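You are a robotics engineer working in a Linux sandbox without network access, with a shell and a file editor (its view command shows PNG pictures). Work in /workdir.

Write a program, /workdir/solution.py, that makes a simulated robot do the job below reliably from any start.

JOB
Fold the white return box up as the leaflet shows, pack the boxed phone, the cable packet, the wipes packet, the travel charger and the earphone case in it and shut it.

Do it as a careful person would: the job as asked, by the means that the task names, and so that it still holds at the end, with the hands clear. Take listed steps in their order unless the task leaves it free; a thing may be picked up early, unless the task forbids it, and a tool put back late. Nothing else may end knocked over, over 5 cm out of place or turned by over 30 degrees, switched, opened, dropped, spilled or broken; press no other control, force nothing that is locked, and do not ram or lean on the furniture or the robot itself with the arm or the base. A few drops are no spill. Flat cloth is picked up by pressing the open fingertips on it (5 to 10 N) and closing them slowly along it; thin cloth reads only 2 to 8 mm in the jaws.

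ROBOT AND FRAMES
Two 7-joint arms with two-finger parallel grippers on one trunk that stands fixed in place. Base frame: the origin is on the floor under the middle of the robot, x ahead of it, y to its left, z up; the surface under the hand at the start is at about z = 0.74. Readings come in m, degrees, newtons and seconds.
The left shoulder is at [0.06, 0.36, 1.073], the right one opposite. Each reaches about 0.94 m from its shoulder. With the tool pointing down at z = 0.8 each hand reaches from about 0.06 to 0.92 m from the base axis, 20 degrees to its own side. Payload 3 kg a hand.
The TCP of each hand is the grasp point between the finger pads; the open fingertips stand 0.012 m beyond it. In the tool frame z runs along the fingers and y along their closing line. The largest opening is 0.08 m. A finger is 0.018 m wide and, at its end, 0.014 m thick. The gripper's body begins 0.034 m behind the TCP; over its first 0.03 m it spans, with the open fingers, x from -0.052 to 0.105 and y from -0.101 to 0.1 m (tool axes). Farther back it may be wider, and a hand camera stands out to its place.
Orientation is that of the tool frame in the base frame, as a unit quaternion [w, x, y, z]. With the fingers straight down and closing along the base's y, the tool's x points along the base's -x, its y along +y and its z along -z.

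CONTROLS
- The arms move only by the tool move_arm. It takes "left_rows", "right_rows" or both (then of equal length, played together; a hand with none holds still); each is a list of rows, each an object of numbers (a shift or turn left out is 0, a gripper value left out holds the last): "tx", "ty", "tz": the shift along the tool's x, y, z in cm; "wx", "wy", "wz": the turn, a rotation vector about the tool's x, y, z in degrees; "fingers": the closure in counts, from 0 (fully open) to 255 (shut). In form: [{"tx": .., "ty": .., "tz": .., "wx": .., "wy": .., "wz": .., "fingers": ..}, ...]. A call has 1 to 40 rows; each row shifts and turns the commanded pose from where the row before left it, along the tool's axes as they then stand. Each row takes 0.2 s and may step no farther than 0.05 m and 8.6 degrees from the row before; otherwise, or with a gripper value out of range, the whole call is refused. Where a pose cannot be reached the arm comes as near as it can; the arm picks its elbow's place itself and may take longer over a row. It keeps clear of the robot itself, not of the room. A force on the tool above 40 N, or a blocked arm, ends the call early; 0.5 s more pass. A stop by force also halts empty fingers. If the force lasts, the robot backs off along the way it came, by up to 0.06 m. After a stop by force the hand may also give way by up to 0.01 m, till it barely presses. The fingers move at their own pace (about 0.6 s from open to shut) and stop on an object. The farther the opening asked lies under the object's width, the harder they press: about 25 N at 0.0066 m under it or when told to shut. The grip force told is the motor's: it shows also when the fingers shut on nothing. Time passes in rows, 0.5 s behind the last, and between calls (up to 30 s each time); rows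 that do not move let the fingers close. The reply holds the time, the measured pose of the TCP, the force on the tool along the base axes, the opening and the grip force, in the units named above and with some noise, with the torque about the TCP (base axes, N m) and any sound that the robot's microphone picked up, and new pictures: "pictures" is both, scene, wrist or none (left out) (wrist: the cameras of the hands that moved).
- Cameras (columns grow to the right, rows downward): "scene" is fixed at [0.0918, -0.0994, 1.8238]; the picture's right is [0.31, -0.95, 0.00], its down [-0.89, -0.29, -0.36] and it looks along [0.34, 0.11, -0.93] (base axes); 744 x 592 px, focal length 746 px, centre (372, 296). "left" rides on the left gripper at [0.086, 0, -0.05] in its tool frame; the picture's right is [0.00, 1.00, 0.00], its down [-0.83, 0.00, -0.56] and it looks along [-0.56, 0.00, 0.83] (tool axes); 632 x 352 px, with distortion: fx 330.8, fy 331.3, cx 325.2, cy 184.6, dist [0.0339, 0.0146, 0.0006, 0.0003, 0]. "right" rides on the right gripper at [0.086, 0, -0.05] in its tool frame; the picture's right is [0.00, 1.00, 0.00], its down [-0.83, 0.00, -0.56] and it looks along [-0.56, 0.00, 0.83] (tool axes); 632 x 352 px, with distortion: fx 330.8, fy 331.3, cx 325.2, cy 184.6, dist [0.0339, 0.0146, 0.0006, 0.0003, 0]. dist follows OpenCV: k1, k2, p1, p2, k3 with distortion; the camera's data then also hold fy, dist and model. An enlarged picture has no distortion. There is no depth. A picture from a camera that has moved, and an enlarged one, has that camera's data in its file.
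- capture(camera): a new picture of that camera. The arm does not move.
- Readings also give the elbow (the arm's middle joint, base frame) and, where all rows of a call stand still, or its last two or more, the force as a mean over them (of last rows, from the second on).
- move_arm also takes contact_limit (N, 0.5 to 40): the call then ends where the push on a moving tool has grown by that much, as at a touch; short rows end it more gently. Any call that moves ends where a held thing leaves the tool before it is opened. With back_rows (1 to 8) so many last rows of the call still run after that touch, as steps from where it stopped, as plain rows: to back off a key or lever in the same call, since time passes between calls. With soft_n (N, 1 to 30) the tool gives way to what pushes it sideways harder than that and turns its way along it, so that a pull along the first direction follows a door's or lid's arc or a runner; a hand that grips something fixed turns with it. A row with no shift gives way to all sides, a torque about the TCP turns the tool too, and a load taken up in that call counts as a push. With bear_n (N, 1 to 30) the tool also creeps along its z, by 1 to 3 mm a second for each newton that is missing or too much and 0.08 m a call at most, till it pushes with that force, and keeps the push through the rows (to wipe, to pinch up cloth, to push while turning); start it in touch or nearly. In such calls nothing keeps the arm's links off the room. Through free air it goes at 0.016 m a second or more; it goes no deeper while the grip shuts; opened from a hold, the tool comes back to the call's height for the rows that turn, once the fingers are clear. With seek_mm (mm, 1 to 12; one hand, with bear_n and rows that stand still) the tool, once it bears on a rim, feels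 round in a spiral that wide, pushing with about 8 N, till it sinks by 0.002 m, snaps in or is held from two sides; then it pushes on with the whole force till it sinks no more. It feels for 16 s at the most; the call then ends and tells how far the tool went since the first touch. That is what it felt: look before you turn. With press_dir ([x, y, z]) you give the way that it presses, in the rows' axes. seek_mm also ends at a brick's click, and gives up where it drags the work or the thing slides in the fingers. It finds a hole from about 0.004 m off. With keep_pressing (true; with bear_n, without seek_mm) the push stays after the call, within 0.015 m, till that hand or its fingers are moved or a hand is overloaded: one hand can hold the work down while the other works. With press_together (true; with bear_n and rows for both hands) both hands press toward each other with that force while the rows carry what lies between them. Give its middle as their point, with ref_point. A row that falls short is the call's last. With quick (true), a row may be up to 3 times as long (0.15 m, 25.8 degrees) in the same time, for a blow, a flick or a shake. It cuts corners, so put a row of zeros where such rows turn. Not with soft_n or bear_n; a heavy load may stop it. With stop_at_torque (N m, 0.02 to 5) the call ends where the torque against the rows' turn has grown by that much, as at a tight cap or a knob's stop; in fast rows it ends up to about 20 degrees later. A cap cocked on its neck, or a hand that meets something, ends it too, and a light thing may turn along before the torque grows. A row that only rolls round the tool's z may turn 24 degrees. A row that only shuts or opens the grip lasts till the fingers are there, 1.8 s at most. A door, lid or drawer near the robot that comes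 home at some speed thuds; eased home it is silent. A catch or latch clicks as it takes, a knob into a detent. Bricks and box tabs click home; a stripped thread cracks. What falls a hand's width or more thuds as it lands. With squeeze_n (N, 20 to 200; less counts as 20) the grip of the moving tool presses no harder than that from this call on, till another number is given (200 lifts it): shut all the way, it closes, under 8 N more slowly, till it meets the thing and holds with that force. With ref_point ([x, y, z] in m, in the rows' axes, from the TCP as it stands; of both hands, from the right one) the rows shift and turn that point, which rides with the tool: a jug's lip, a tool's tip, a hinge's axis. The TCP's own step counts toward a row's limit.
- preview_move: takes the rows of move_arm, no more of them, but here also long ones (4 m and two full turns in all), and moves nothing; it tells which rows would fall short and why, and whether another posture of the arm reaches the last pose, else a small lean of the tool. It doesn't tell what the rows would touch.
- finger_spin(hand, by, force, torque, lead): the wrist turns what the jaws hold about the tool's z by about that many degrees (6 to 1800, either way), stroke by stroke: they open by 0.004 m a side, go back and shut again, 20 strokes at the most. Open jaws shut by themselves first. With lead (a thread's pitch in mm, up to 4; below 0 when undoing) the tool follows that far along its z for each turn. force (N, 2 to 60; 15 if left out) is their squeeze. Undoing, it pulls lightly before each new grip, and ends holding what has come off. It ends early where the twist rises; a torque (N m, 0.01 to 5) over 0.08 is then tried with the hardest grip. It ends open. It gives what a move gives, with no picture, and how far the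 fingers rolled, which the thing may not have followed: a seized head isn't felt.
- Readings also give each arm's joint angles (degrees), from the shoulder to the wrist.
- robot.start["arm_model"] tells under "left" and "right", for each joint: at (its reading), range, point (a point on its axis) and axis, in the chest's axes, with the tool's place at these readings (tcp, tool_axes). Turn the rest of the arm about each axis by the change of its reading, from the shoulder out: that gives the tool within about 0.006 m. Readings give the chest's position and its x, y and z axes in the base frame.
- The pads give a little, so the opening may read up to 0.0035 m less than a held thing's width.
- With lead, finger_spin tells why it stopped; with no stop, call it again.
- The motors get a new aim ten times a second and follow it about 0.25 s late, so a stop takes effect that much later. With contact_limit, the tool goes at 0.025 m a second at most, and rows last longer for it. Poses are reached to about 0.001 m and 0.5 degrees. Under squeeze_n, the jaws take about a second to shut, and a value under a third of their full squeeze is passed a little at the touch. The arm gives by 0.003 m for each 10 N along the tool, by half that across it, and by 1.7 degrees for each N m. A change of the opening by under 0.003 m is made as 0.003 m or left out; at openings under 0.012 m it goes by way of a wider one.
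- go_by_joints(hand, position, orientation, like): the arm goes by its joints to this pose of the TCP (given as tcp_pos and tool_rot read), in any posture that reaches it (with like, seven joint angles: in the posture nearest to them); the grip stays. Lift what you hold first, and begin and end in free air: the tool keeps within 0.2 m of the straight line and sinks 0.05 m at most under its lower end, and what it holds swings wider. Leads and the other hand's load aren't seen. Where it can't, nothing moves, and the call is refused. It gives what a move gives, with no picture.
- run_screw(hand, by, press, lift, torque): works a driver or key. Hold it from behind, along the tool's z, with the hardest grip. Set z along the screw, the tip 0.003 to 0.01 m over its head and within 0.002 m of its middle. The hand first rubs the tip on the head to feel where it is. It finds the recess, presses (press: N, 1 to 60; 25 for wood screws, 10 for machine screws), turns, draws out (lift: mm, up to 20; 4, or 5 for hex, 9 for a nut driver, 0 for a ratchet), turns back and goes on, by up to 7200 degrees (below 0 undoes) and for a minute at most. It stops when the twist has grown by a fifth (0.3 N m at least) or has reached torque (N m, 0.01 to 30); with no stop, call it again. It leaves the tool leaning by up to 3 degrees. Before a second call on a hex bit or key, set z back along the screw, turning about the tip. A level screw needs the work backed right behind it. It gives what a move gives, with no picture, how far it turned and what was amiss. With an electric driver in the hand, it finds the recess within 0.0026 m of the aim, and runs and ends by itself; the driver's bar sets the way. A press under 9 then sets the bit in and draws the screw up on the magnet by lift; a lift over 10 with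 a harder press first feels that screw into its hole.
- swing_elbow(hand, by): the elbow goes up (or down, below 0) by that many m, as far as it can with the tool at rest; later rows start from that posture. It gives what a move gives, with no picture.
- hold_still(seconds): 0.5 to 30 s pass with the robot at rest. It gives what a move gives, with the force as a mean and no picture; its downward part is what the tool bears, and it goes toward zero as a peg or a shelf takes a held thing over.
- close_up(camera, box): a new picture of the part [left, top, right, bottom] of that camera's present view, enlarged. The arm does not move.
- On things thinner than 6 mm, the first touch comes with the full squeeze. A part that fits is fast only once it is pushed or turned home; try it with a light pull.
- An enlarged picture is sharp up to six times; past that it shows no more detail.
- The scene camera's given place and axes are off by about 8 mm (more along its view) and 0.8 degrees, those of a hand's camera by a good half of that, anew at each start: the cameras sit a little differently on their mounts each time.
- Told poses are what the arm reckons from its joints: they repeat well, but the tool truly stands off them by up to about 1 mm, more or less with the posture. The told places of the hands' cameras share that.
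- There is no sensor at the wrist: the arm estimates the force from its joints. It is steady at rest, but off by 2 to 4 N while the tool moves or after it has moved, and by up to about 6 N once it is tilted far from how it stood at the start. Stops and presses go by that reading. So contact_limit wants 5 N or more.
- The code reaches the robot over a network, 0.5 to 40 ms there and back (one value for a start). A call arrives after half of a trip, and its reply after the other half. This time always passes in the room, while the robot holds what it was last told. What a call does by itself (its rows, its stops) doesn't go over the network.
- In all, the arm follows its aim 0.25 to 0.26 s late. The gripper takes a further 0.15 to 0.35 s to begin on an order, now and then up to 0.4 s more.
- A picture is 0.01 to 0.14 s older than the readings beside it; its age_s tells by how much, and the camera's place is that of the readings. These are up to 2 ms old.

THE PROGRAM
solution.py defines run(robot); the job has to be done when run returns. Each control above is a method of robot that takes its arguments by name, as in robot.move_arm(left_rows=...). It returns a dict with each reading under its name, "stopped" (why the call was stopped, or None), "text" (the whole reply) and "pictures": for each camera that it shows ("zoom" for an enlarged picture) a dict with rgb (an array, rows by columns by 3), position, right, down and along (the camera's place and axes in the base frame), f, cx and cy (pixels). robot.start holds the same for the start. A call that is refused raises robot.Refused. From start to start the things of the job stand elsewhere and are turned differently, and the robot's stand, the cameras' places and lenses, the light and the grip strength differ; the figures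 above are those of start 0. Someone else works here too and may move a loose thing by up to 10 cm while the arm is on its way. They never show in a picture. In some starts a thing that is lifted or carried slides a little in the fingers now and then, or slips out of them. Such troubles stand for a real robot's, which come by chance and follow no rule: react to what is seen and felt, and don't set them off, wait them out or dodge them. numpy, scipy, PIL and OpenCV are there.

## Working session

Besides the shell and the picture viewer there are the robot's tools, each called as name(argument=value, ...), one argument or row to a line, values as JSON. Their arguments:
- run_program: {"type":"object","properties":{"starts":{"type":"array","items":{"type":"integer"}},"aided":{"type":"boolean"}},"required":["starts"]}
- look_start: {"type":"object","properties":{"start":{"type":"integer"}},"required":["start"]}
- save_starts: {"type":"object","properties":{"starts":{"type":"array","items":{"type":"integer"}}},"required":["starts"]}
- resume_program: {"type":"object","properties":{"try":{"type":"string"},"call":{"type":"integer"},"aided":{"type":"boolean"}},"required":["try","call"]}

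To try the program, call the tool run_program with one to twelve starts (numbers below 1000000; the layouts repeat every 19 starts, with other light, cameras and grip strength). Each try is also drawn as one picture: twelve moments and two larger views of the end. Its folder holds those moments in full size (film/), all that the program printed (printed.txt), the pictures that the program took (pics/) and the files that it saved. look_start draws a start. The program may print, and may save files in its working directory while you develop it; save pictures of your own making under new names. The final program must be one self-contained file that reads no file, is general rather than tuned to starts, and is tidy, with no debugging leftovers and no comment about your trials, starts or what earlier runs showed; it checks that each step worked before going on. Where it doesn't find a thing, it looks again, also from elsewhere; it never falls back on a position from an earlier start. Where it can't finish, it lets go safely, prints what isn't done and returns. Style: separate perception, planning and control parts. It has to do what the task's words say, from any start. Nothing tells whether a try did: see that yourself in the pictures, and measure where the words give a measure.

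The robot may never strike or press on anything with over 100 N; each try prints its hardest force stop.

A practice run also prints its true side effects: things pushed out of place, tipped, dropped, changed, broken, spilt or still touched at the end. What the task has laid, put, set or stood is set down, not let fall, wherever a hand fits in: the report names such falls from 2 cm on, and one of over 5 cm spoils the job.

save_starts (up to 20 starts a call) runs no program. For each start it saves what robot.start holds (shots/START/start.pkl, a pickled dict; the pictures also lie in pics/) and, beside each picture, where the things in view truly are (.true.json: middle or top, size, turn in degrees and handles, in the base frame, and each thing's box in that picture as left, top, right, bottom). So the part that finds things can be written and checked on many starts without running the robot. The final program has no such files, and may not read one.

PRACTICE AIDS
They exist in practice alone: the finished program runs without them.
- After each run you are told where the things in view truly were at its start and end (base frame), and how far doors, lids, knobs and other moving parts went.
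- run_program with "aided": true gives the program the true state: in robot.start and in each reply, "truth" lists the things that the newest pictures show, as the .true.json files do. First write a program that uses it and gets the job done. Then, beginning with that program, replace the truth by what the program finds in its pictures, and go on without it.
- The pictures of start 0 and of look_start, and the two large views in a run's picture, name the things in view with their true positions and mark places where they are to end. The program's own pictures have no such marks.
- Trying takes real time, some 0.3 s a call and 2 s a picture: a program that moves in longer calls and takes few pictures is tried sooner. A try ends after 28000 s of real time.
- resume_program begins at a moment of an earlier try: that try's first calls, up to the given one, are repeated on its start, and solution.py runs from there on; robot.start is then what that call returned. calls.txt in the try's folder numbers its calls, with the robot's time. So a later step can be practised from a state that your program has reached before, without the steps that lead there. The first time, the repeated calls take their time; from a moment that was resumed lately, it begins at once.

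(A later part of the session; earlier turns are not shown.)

View /workdir/pics/s.png

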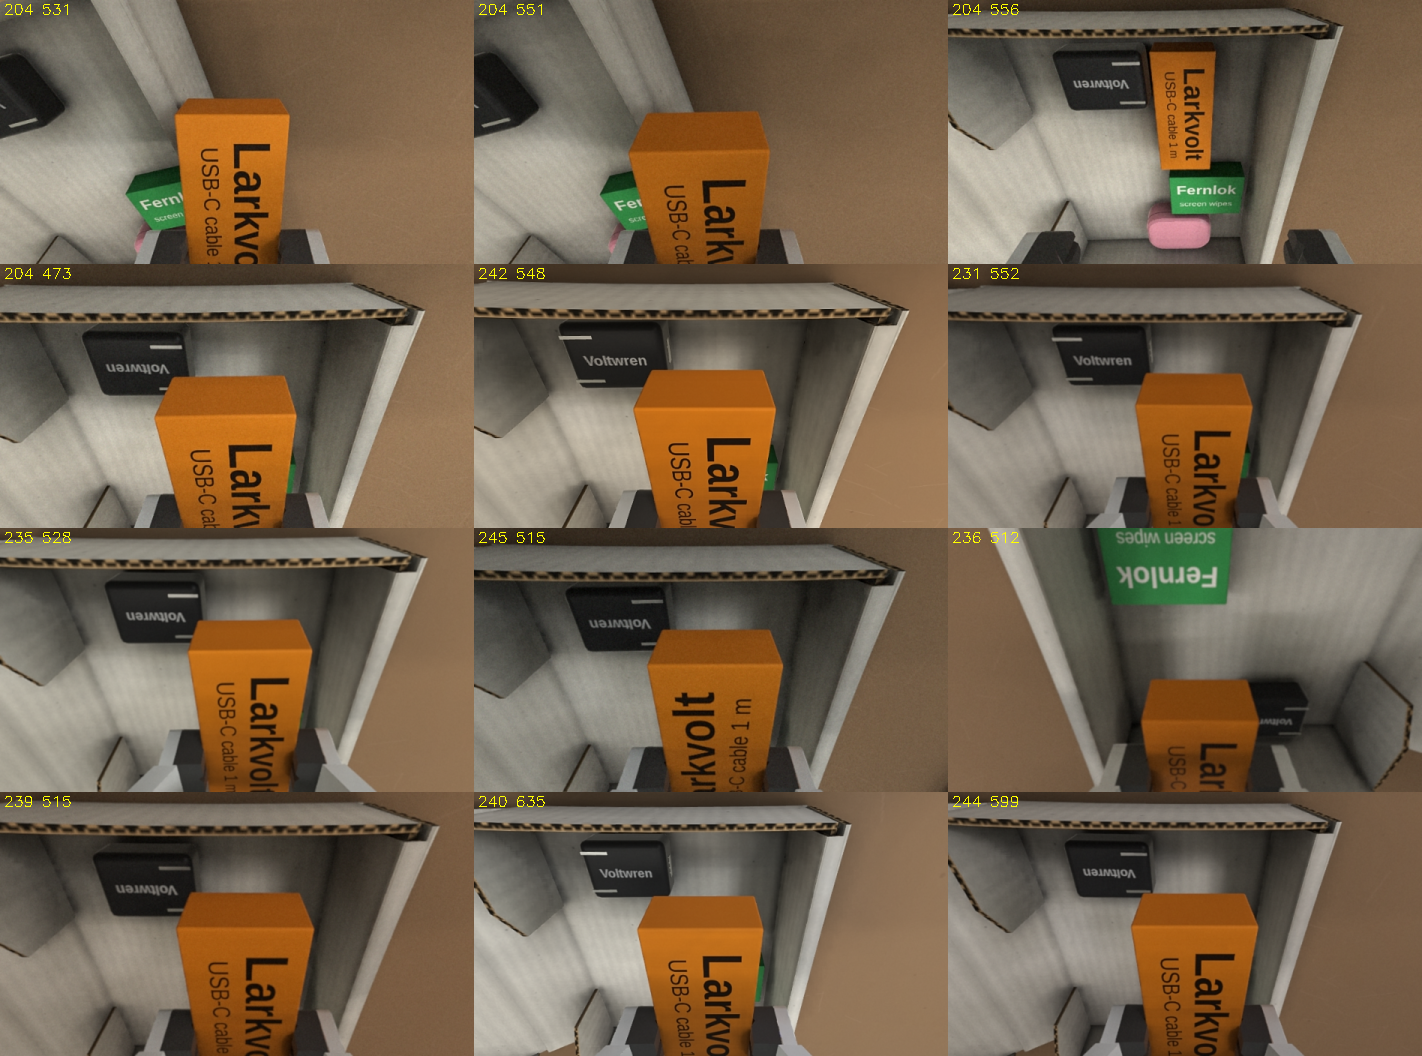

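```bash
cd /workdir; ls; ls dev dev/src; cmp solution.py dev/final_v3.py && echo same; wc -l dev/src/*
```

```text
__pycache__
dev
pics
runs
shots
solution.py
start0
dev:
S.py
all.sh
build.py
chk.py
dry.py
ed.py
ex.py
fake.py
final_v1.py
final_v2.py
final_v3.py
harness.py
kin.py
last.sh
lg.sh
lib.py
lifts.py
lock.py
lock2.py
mk.sh
mv.sh
probe.py
pv.py
sh.py
src
steps.py
steps_v1.py
t_cal.py
t_ear.py
t_ear2.py
t_ease.py
t_far.py
t_grip.py
t_look.py
t_off.py
t_post.py
t_rim.py
t_scan.py
t_scan2.py
t_show.py
t_thing.py
t_things.py
t_twist.py
t_zoom.py
util.py
wrap.py
x_drop.py
x_lift.py
x_lift2.py
x_re.py
x_stand.py

dev/src:
0_head.py
1_models.py
2_arm.py
3_see.py
4_plan.py
5_arms.py
6_work.py
7_fold.py
8_job.py
same
   109 dev/src/0_head.py
   160 dev/src/1_models.py
   155 dev/src/2_arm.py
   449 dev/src/3_see.py
   520 dev/src/4_plan.py
    83 dev/src/5_arms.py
   235 dev/src/6_work.py
   249 dev/src/7_fold.py
   343 dev/src/8_job.py
  2303 total
```

```bash
cd /workdir; cat dev/src/6_work*; cat dev/src/8_job*
```

```text
# ======================================================================================
# Control: skills that all steps share
# ======================================================================================

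class Worker:
    """Keeps what is known of the table, and looks, travels and holds the box down."""

    def __init__(self, robot):
        self.arms = Arms(robot)
        self.eyes = Eyes(self.arms)
        self.overview = self.room = self.planner = self.box = self.held = None
        self.things, self.packed = {}, []
        self.fallen = {}  # the things that have left the fingers unasked, with their levels and tilts
        self.expected = {}  # the folds that are being worked on, with the angles that they should get

    @property
    def front_hand(self):
        return 'left' if abs(wrap(self.box.frame.yaw)) > 90 else 'right'

    @property
    def lid_hand(self):
        return OTHER[self.front_hand]

    @property
    def near(self):
        """The box's x or -x, whichever points toward the robot."""
        return X * SIDE[self.front_hand]

    def insist(self, what, action, done=None, tries=3):
        """Do the action until it goes through and, if there is a test for that, until it is done."""
        for _ in range(tries):
            if done and done():
                return
            try:
                action()
                if not done:
                    return
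            except Failed as failure:
                print('Trouble %s: %s.' % (what, failure))
                self.let_go()
        if not (done and done()):
            raise Failed('no success in %s' % what)

    # ---- moving ----

    def in_base(self, poses):
        return [pose.to_base(self.box.frame) for pose in poses]

    def go(self, hand, poses, **options):
        """Move through poses given in the box frame."""
        self.arms.move({hand: self.in_base(poses)}, **options)

    def here(self, hand):
        return self.arms.pose(hand).from_base(self.box.frame)

    def felt(self, hand):
        return self.arms.force(hand) @ self.box.frame.axes

    def floor_under(self, frame):
        """How high a thing at this frame lies over the table."""
        x, y, _ = self.box.frame.from_base(frame.origin)
        return BOARD if abs(x) < 0.1 and abs(y) < 0.08 else 0.0

    def level(self, name):
        return self.fallen[name][0] if name in self.fallen else self.floor_under(self.things[name])

    def obstacles(self, apart=None):
        """Points on the box and on the things, but for one."""
        things = [THINGS[name].points(frame) + UP * self.level(name)
                  for name, frame in self.things.items() if name != apart]
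        folding = [self.box.folded(self.expected).points(family(*self.expected))] if self.expected else []
        return np.concatenate([self.box.points(set(PANELS) - {'floor'}), *folding, *things])

    def rise(self, hand):
        """Take the hand straight up until it is clear of what is near."""
        aim, now = self.arms.aims[hand], self.arms.pose(hand)
        height = clear_height(now.position, self.obstacles())
        if aim.position[2] < height - 5 * MM:
            self.arms.move({hand: [Pose(now.position + UP * 2 * MM), Pose(now.position).at_height(height)]})

    def travel(self, hand, poses, twist=0):
        """Go through free air to above the first of these poses, into a posture that suits them all."""
        obstacles, other = self.obstacles(), self.arms.posture(OTHER[hand])
        poses = from_above(poses, obstacles)
        posture, margin = self.planner.posture_for(hand, poses, other, twist, self.arms.shunned)
        if margin < TIGHT:
            raise Failed('the %s arm has no room there' % hand)
        self.rise(hand)
        way, margin = self.planner.trip(self.arms.posture(hand), posture, other, obstacles)
        if margin < TIGHT:
            raise Failed('the %s arm finds no way there' % hand)
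        self.arms.swing(way, poses[0])

    def approach(self, hand, poses, twist=30):
        """Travel to above the first of these poses in the box frame."""
        self.travel(hand, self.in_base([pose for pose in poses if pose.position is not None]), twist)

    def visit(self, hand, pose, twist=0):
        """Travel to a pose in free air, unless the hand is there."""
        now = self.arms.pose(hand)
        if np.linalg.norm(now.position - pose.position) > 0.012 or np.abs(now.axes - pose.axes).max() > 0.05:
            self.travel(hand, [pose], twist)

    def retire(self, hand, number=0):
        self.visit(hand, outlook(hand, number))

    def watch(self, hand, spot=None):
        """Go to where the hand's camera sees the box from the hand's own side, or a raised lid from the near side."""
        spot, box = spot or self.held, self.box.folded(self.expected)
        slope = box.fold('back') + box.fold('lid')
        place, camera = (-0.13 * Y, -Y) if hand == self.front_hand else ((spot.watch if spot else 0.2) * Y, Y)
        if hand == self.lid_hand and slope > 12:
            place, camera = (spot.watch if spot else 0.18) * Y + 0.04 * self.near, self.near
        height = max(0.16, self.obstacles()[:, 2].max() - TABLE_Z + 0.06)
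        self.visit(hand, Pose(place + UP * height, tool(camera), OPEN).to_base(self.box.frame), 30)

    def let_go(self):
        """Open both hands and take them up, clear of everything."""
        self.forget_hold()
        for hand in HANDS:
            opening = self.arms.pose(hand).opening
            self.arms.attempt({hand: [STILL.opened(min(OPEN, opening + 0.012))]})
            self.rise(hand)

    # ---- looking ----

    def sight_nearby(self, view, name):
        """A sighting of a thing not far from where it was, or None."""
        def nearby(place):
            return np.linalg.norm(place - frame.origin) < 0.16 and self.room.bears(place)

        frame = self.things[name]
        return sight_thing(view, name, nearby, self.floor_under(frame), name in self.fallen)

    def note(self, name, seen):
        before = self.things.get(name, seen.frame)
        self.things[name] = seen.frame._replace(yaw=before.yaw + wrap(seen.frame.yaw - before.yaw, 180))
        if name in self.fallen:
            self.fallen[name] = seen.level, seen.tilt

    def notice(self, view):
        """Note where the things on the table lie, as far as this view shows them whole."""
        for name in self.things:
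            if name not in self.packed:
                seen = self.sight_nearby(view, name)
                if seen and seen.whole > 0.9:
                    self.note(name, seen)

    def look(self, *hands):
        """Find the box anew from where these hands are, and if need be from other places."""
        guess = self.box.folded(self.expected)
        springy = ['back', 'lid'] * ('back' in guess.folds and not guess.fold('tip'))
        angles = {name: (self.box.fold(name), guess.fold(name)) for name in [*self.expected, *springy]}
        spans = {name: (min(pair) - 10, max(pair) + 12) for name, pair in angles.items()}
        views, start = [self.eyes.view(hand) for hand in hands], self.here(hands[0]).opened(OPEN)
        for shift in (self.near * 0.07 + UP * 0.06, -self.near * 0.06 + UP * 0.06, UP * 0.16, None):
            found = locate_box(views, guess, spans)
            if found:
                self.box, self.expected = found, {}
                return self.notice(views[0])
            if shift is not None and self.planner.room_for(hands[0], self.in_base([start.shifted(shift)]),
                                                           self.arms.posture(OTHER[hands[0]])) >= EASY:
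                self.approach(hands[0], [start.shifted(shift)])
                views.append(self.eyes.view(hands[0]))
        raise Failed('the box is not in sight')

    def inspect(self, spot=None):
        """Look at the box with both hands, each from its own side."""
        self.release()
        middle = self.box.frame.to_base(0.03 * Y)
        for hand in sorted(HANDS, key=lambda hand: SIDE[hand] * (self.arms.pose(hand).position - middle)[1]):
            self.watch(hand, spot if spot and hand != self.holder(spot) else None)
        self.look(self.lid_hand, self.front_hand)

    # ---- holding the box down ----

    def holder(self, spot):
        return self.lid_hand if spot.camera[1] > 0 else self.front_hand

    def hold(self, spot):
        """Press the box down with one hand, watched by the other, which is returned."""
        def stayed():
            self.look(worker)
            return np.linalg.norm(self.box.frame.origin - frame.origin) < 8 * MM

        hand = self.holder(spot)
        worker = OTHER[hand]
        for _ in range(3):
            if self.held is not spot:
                self.inspect(spot)
                frame = self.box.frame
                self.approach(hand, [spot.pose()], spot.twist)
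                if stayed():
                    self.press(hand, spot)
                    if not stayed():
                        self.release()
            if self.held is spot:
                return worker
        raise Failed('the box does not stay under the hand')

    def press(self, hand, spot):
        pose = spot.pose()
        rise = self.box.fold('back') + 10 if spot is ON_LID_ROOT else 0
        way_down = [spot.pose(angle).shifted(UP * 0.012) for angle in np.linspace(rise, 0, 1 + int(rise / 8))]
        self.go(hand, [way_down[0].at_height(self.here(hand).position[2]), way_down[0].shifted(UP * 0.03)])
        self.go(hand, way_down + [pose.shifted(UP * 5 * MM)], contact_limit=12)
        self.go(hand, [pose.shifted(UP * MM)])
        before = self.felt(hand)
        pose = pose.shifted(-UP * 6 * MM)
        self.go(hand, [pose], step=3.5 * MM)
        push = self.felt(hand) - before
        deeper = np.clip((spot.force - push[2]) / max(push[2], 8) * 6 * MM, -3 * MM, 7 * MM)
        self.go(hand, [pose.shifted(vec(*push[:2] / 4000, -deeper))], step=3 * MM)
        if (self.felt(hand) - before)[2] < spot.force / 2:
            raise Failed('the hand does not bear on the box')
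        self.held = spot
        if spot is ON_LID_ROOT and 'back' in self.box.folds:
            self.box = self.box.folded({'tip': self.box.fold('back') + 1, 'back': 0, 'lid': 1})

    def forget_hold(self):
        """Once the hand is off, a tray that has reared up drops back and raises the lid instead."""
        self.held = None
        if self.box.fold('tip'):
            self.box = self.box.folded({'back': self.box.fold('tip'), 'lid': 8, 'tip': 0})

    def release(self):
        """Take the holding hand off the box and back to its own side."""
        if self.held:
            spot, lid_was_down = self.held, self.box.fold('tip')
            self.forget_hold()
            if lid_was_down:
                self.watch(self.lid_hand, spot)
            self.watch(self.holder(spot))


# ======================================================================================
# Control: moving the things and the blank, and the job as a whole
# ======================================================================================

Transfer = namedtuple('Transfer', 'grip target floor')
HOVER = 0.085


class Job(Folder):

    # ---- finding everything ----

    def learn_room(self, views):
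        for view in views:
            view.correct(self.eyes.mounts[view.camera])
        self.overview, self.room = views, find_room(views)
        self.planner, self.eyes.table_edge = Planner(self.room), self.room.near

    def survey(self):
        self.arms.move({hand: [self.arms.aims[hand].at_height(1.2).opened(OPEN)] for hand in HANDS})
        views = []
        for number in (1, 0, 2, 3):
            self.arms.move({hand: [outlook(hand, number)] for hand in HANDS})
            views += [self.eyes.view(hand) for hand in HANDS]
            if number != 1:
                self.eyes.learn_colours(views)
                self.box = self.eyes.find_blank(views[-4:])
                if self.box:
                    return self.learn_room(views)
        raise Failed('the flat box is not in sight')

    def calibrate(self):
        """Look at the flat blank from several sides, to learn how the cameras sit on the hands."""
        views = []
        for hand, y, own in ((self.front_hand, -0.1, -Y), (self.lid_hand, 0.2, Y)):
            for shift, z, camera in ((0.1 * self.near, 0.16, self.near), (0.05 * own, 0.12, own), (0 * own, 0.2, own),
                                     (0.08 * self.near, 0.2, -self.near)):
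                pose = Pose(vec(0, y, z) + shift, tool(camera), OPEN).to_base(self.box.frame)
                if self.planner.room_for(hand, [pose], self.arms.posture(OTHER[hand])) >= EASY:
                    self.travel(hand, [pose])
                    views.append(self.eyes.view(hand))
            self.retire(hand)
            views.append(self.eyes.view(hand))
        box = self.eyes.calibrate(views, self.box)
        if not box:
            self.survey()
            raise Failed('the pictures of the flat box do not agree')
        self.box = box
        self.learn_room(self.overview + views)

    def search(self, names):
        """Look for these things all over the table and in the box."""
        found = {name: [] for name in names}
        for number in range(len(OUTLOOKS)):
            for hand in HANDS:
                self.retire(hand, number)
            for view in [self.eyes.view(hand) for hand in HANDS]:
                for name in names:
                    seen = sight_thing(view, name, self.room.bears, fallen=name in self.fallen)
                    found[name] += [seen] if seen and seen.whole > 0.55 else []
            if all(any(s.whole > 0.9 for s in sightings) for sightings in found.values()):
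                break
        for name, sightings in found.items():
            if not sightings:
                raise Failed('the %s is not in sight' % name)
            self.note(name, min(sightings, key=lambda s: s.misfit + 0.01 * (1 - s.whole)))

    # ---- moving a thing ----

    def has_room(self, hand, poses, least=EASY):
        return self.planner.room_for(hand, poses) >= least

    def grasp(self, name, grip):
        """The pose that takes a thing where it lies."""
        frame, level = self.things[name], self.level(name)
        pose, middle = grip.at(frame, level), frame.origin + UP * (level + THINGS[name].size[2] / 2)
        return Pose(middle + grip.tilt @ (pose.position - middle), grip.tilt @ pose.axes, pose.opening)

    def carry_way(self, name, transfer, least):
        """The poses that carry a thing to above its target with the `least` margin for the arm, or None."""
        grip, obstacles = transfer.grip, self.obstacles(name) + UP * 0.02 * (name in self.fallen)
        start, end = self.grasp(name, grip), grip.at(transfer.target, transfer.floor)
        if self.has_room(grip.hand, [start], least) and self.has_room(grip.hand, [end], least):
            for path in carry_ways(self.room, self.box, grip, THINGS[name], start, end, obstacles):
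                if self.has_room(grip.hand, [start.shifted(UP * HOVER), start, *path, end], least):
                    return path
        return None

    def free_grips(self, name, spans, offset=0.0, attitudes=ATTITUDES[:1]):
        """The grips that leave the fingers room round the thing, those of the nearer hand first."""
        frame, obstacles, spares, tilts = self.things[name], self.obstacles(name), [0.024], [np.eye(3)]
        if name in self.fallen:
            spares += [0.014, 0.007]
            if 8 < np.linalg.norm(self.fallen[name][1]) < 40:
                tilts.insert(0, from_rotvec(self.fallen[name][1]))
        hands = sorted(HANDS, key=lambda hand: -SIDE[hand] * frame.y)[:1 if abs(frame.y) > 0.3 else 2]
        for hand, spare, tilt in itertools.product(hands, spares, tilts):
            for grip in grips(name, frame, hand, spans, offset, attitudes, spare):
                pose = self.grasp(name, grip._replace(tilt=tilt))
                if min(pose.shifted(UP * z).gap(obstacles) for z in (0, 0.03, 0.06)) > 0.5 * MM:
                    yield grip._replace(tilt=tilt)

    def into_box(self, name):
        """Transfers that put a thing in its slot."""
        slot = SLOTS[name]
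        x, y, yaw = slot_frame(name, self.box.frame)
        return [Transfer(grip, Frame(x, y, yaw + 180 * (k < 0)), BOARD)
                for k in (1, -1) for grip in self.free_grips(name, [slot.span], k * slot.offset)]

    def onto_table(self, name, zones):
        """Transfers that put a thing on a free place outside these zones."""
        def handy(place):
            hand = 'left' if place.y > 0 else 'right'
            return any(self.has_room(hand, [grip.at(place)]) for grip in grips(name, place, hand, [SLOTS[name].span]))

        frame = self.things[name]
        zones = zones + [THINGS[other].footprint(place) for other, place in self.things.items() if other != name]
        places = list(itertools.islice(filter(handy, parking_places(self.room, name, frame, zones)), 8))
        offsets = (0, 0.15, -0.15, 0.28, -0.28) if name in self.fallen else (0,)
        choices = (grip for offset in offsets for grip in self.free_grips(name, (1, 0), offset, ATTITUDES)
                   if self.has_room(grip.hand, [self.grasp(name, grip)], TIGHT / 2))
        choices = itertools.islice(choices, 40)
        return [Transfer(grip, place, 0.0) for grip in choices for place in places]

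    def move_thing(self, name, transfers):
        """Go for a thing and, unless it has been moved, make the first workable transfer; tell whether there is one."""
        def crosses(transfer):
            return min(SIDE[transfer.grip.hand] * place.y for place in (self.things[name], transfer.target)) < -0.13

        options = ((transfer, self.carry_way(name, transfer, least)) for crossing in (False, True)
                   for least in (EASY, TIGHT / 2) for transfer in transfers if crosses(transfer) == crossing)
        transfer, path = next((option for option in options if option[1]), (None, None))
        if not transfer:
            return False
        grip, source = transfer.grip, self.things[name]
        start = self.grasp(name, grip)
        self.retire(OTHER[grip.hand])
        self.travel(grip.hand, [start.shifted(UP * HOVER), start, *path, grip.at(transfer.target, transfer.floor)])
        self.arms.move({grip.hand: [start.shifted(UP * HOVER)]})
        self.sight(grip.hand, name)
        if (np.linalg.norm(self.things[name].origin - source.origin) < 0.015
                and abs(wrap(self.things[name].yaw - source.yaw)) < 10):
            self.take(name, grip)
            self.put(name, transfer, path)
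        return True

    def sight(self, hand, name):
        """Find a thing anew from where the hand is, or else from afar."""
        frame, level, view = self.things[name], self.level(name), self.eyes.view(hand)
        view.hide_box(self.box, frame.origin + UP * (level + 0.05))
        seen, there = self.sight_nearby(view, name), lies_at(view, name, frame, level)
        if seen and (not there or seen.misfit < 1.3 * MM and np.linalg.norm(seen.frame.origin - frame.origin) < 0.02
                     and (seen.whole > 0.85 or level <= BOARD)):
            self.note(name, seen)
        elif not there:
            self.search([name])

    def take(self, name, grip):
        hand, pose = grip.hand, self.grasp(name, grip)
        self.arms.move({hand: [pose.shifted(UP * 0.045), pose.shifted(UP * 0.022)]})
        self.arms.move({hand: [pose]}, contact_limit=8)
        self.arms.move({hand: [STILL.opened(0)]}, squeeze_n=35)
        self.arms.wait(0.5)
        if not self.holds(grip):
            raise Failed('the fingers did not close on the %s' % name)

    def holds(self, grip):
        return grip.width - 6 * MM < self.arms.pose(grip.hand).opening < grip.widest + 3 * MM

    def put(self, name, transfer, path):
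        """Carry the held thing along a path and set it down; if that fails, set it back where it was."""
        grip, hand = transfer.grip, transfer.grip.hand
        start, source, target = self.arms.aims[hand], self.things[name], transfer.target
        try:
            self.arms.move({hand: [start.at_height(path[0].position[2]), *path[1:]]})
            if transfer.floor:
                self.look(OTHER[hand], hand)
                x, y, yaw = slot_frame(name, self.box.frame)
                target = Frame(x, y, target.yaw + wrap(yaw - target.yaw, 180))
            self.set_down(name, grip, target)
        except Failed:
            if self.holds(grip):
                way_back = carry_path([self.arms.aims[hand], start], grip, THINGS[name], self.obstacles(name))
                self.arms.move({hand: way_back})
                self.set_down(name, grip, source)
            else:
                self.find_fallen(hand, name)
            raise
        self.arms.move({hand: [self.arms.aims[hand].shifted(UP * HOVER), STILL.opened(OPEN)]})
        self.sight(hand, name)

    def set_down(self, name, grip, place):
        hand, end = grip.hand, grip.at(place, self.floor_under(place)).opened(None)
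        self.arms.move({hand: [end.at_height(self.arms.aims[hand].position[2])]})
        self.arms.attempt({hand: [end.shifted(-UP * MM)]}, contact_limit=8)
        if not self.holds(grip) or self.arms.pose(hand).position[2] > end.position[2] + 0.03:
            raise Failed('the %s did not come down' % name)
        self.arms.move({hand: [STILL.opened(grip.widest + 6 * MM), STILL]})
        self.things[name] = place
        self.fallen.pop(name, None)

    def find_fallen(self, hand, name):
        """Look from above for a thing that has just slipped from the hand."""
        pose = self.arms.pose(hand)
        self.things[name] = Frame(*pose.position[:2], self.things[name].yaw)
        self.fallen[name] = self.floor_under(self.things[name]), np.zeros(3)
        self.arms.move({hand: [pose.at_height(max(pose.position[2], TABLE_Z + 0.14)).opened(OPEN), STILL, STILL]})
        self.sight(hand, name)

    def park(self, name, zones):
        """Put a thing aside, outside these zones; or first its neighbour, if that leaves the fingers no room."""
        def gap(other):
            return polygon_gap(THINGS[name].footprint(self.things[name]), THINGS[other].footprint(self.things[other]))

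        neighbours = [other for other in self.things
                      if other != name and other not in self.packed and gap(other) < 0.04]
        if not any(self.move_thing(one, self.onto_table(one, zones)) for one in [name, *sorted(neighbours, key=gap)]):
            raise Failed('there is no way to move the %s' % name)

    def pack(self, name):
        def action():
            self.planner = Planner(self.room, self.box.points(family('lid'))[::4])
            if not self.move_thing(name, self.into_box(name)):
                self.park(name, [self.box.frame.to_base(BLANK)])

        def inside():
            x, y, _ = self.box.frame.from_base(THINGS[name].footprint(self.things[name])).T
            return np.abs(x).max() < 0.0935 and y.min() > -0.0685 and y.max() < 0.078 and self.level(name) < 0.028

        self.release()
        try:
            self.insist('packing the %s' % name, action, lambda: inside() and name not in self.fallen, 8)
        except Failed:
            if not inside():
                raise
            print('The %s stays where it has fallen, in the box.' % name)
        self.packed.append(name)
        self.planner = Planner(self.room)

    # ---- moving the blank ----

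    def make_room(self):
        """Put aside the things that lie where the blank has to go or the fingers have to work."""
        def in_the_way():
            frames = frames_between(self.box.frame, work_frame(self.room, self.box.frame), 6)
            zones = [frame.to_base(BLANK) for frame in (*frames, wings_frame(self.room, self.box.frame))]
            for name, frame in self.things.items():
                gaps = [polygon_gap(THINGS[name].footprint(frame), zone) for zone in zones]
                if min(gaps[-2:]) < 0.035 or min(gaps) < 0.012:
                    return name, zones
            return None

        self.insist('making room', lambda: self.park(*in_the_way()), lambda: not in_the_way(), 12)

    def cage_choice(self, frames):
        """The corners and the ways for the cameras that leave the arms most room all along these frames."""
        hands, best = (self.front_hand, self.lid_hand), (TIGHT, None)
        pushing = 1 if frames[0].from_base(frames[-1].to_base(0.281 * Y))[0] > 0 else -1
        for k, *cameras in itertools.product((pushing, -pushing), (-Y, self.near), (Y, self.near)):
            margin = min(self.planner.room_for(hand, cage_way(pose, frames))
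                         for hand, pose in zip(hands, cage(k, cameras, 6 * MM)))
            best = max(best, (margin, (k, cameras)), key=lambda choice: choice[0])
            if margin >= -3 * MM:
                break
        if not best[1]:
            raise Failed('the hands have no room to move the box')
        return best[1]

    def shift_blank(self):
        """Slide the flat blank to the work place between two fingers that stand in opposite corners."""
        self.make_room()
        hands, target = (self.front_hand, self.lid_hand), work_frame(self.room, self.box.frame)
        frames = frames_between(self.box.frame, target, 4)
        k, cameras = self.cage_choice(frames)
        for hand in hands:
            self.retire(hand)
        for hand, pose in zip(hands, cage(k, cameras, 6 * MM)):
            self.travel(hand, cage_way(pose, frames))
        self.box = locate_box([self.eyes.view(hand) for hand in hands], self.box) or self.box
        if np.linalg.norm(self.box.frame.origin - frames[0].origin) > 0.015:
            raise Failed('the box has been moved')

        def slide(gap, height, frames, step):
            self.arms.move({hand: [pose.shifted(UP * height).to_base(frame) for frame in frames]
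                            for hand, pose in zip(hands, cage(k, cameras, gap))}, step)

        for gap, height, step in ((6, 50, 15), (6, 5, 15), (6, 0, 1.5), (0, 0, 2)):
            slide(gap * MM, height * MM, [self.box.frame], step * MM)
        reach = np.abs(target.to_base(BLANK) - self.box.frame.to_base(BLANK)).max()
        slide(0, 0, frames_between(self.box.frame, target, 3 + int(reach / 0.008)), 0.01)
        self.box = self.box.moved(target)
        slide(4 * MM, 0, [target], 0.01)
        slide(4 * MM, 0.05, [target], 0.04)
        self.inspect()

    def place_blank(self):
        def done():
            target = work_frame(self.room, self.box.frame)
            return np.abs(target.to_base(BLANK) - self.box.frame.to_base(BLANK)).max() < 0.015

        self.insist('moving the flat box', self.shift_blank, done)
        self.make_room()

    # ---- the job ----

    def steps(self):
        return [('find the box', self.survey),
                ('set up the cameras', lambda: self.insist('setting up the cameras', self.calibrate)),
                ('find the things', lambda: self.search(THINGS)),
                ('lay the flat box between the hands', self.place_blank),
                ('fold the sides up', self.fold_sides),
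                ('fold the front ears in', lambda: self.fold_ears(-1, ON_LID)),
                ('raise the front wall', self.raise_front_wall),
                ('roll the front wall over and lock it', self.lock_front_wall),
                ('fold the back ears in', lambda: self.fold_ears(1, ON_WALL)),
                ('raise the back wall and the lid', self.raise_lid),
                ("fold the lid's wings and flap", self.fold_lid_rims),
                *(('pack the ' + name, partial(self.pack, name)) for name in THINGS),
                ('shut the box', self.shut)]

    def withdraw(self):
        if self.planner:
            self.let_go()
            for hand in HANDS:
                self.retire(hand)


def run(robot):
    job = Job(robot)
    steps = job.steps()
    try:
        while steps:
            steps[0][1]()
            steps.pop(0)
        print('The box is folded, packed and shut.')
    except Exception as failure:
        print('Stopped: %s. Not done: %s.' % (failure, '; '.join(name for name, _ in steps)))
    try:
        job.withdraw()
    except Failed as failure:
        print('The hands could not be taken away: %s.' % failure)
```

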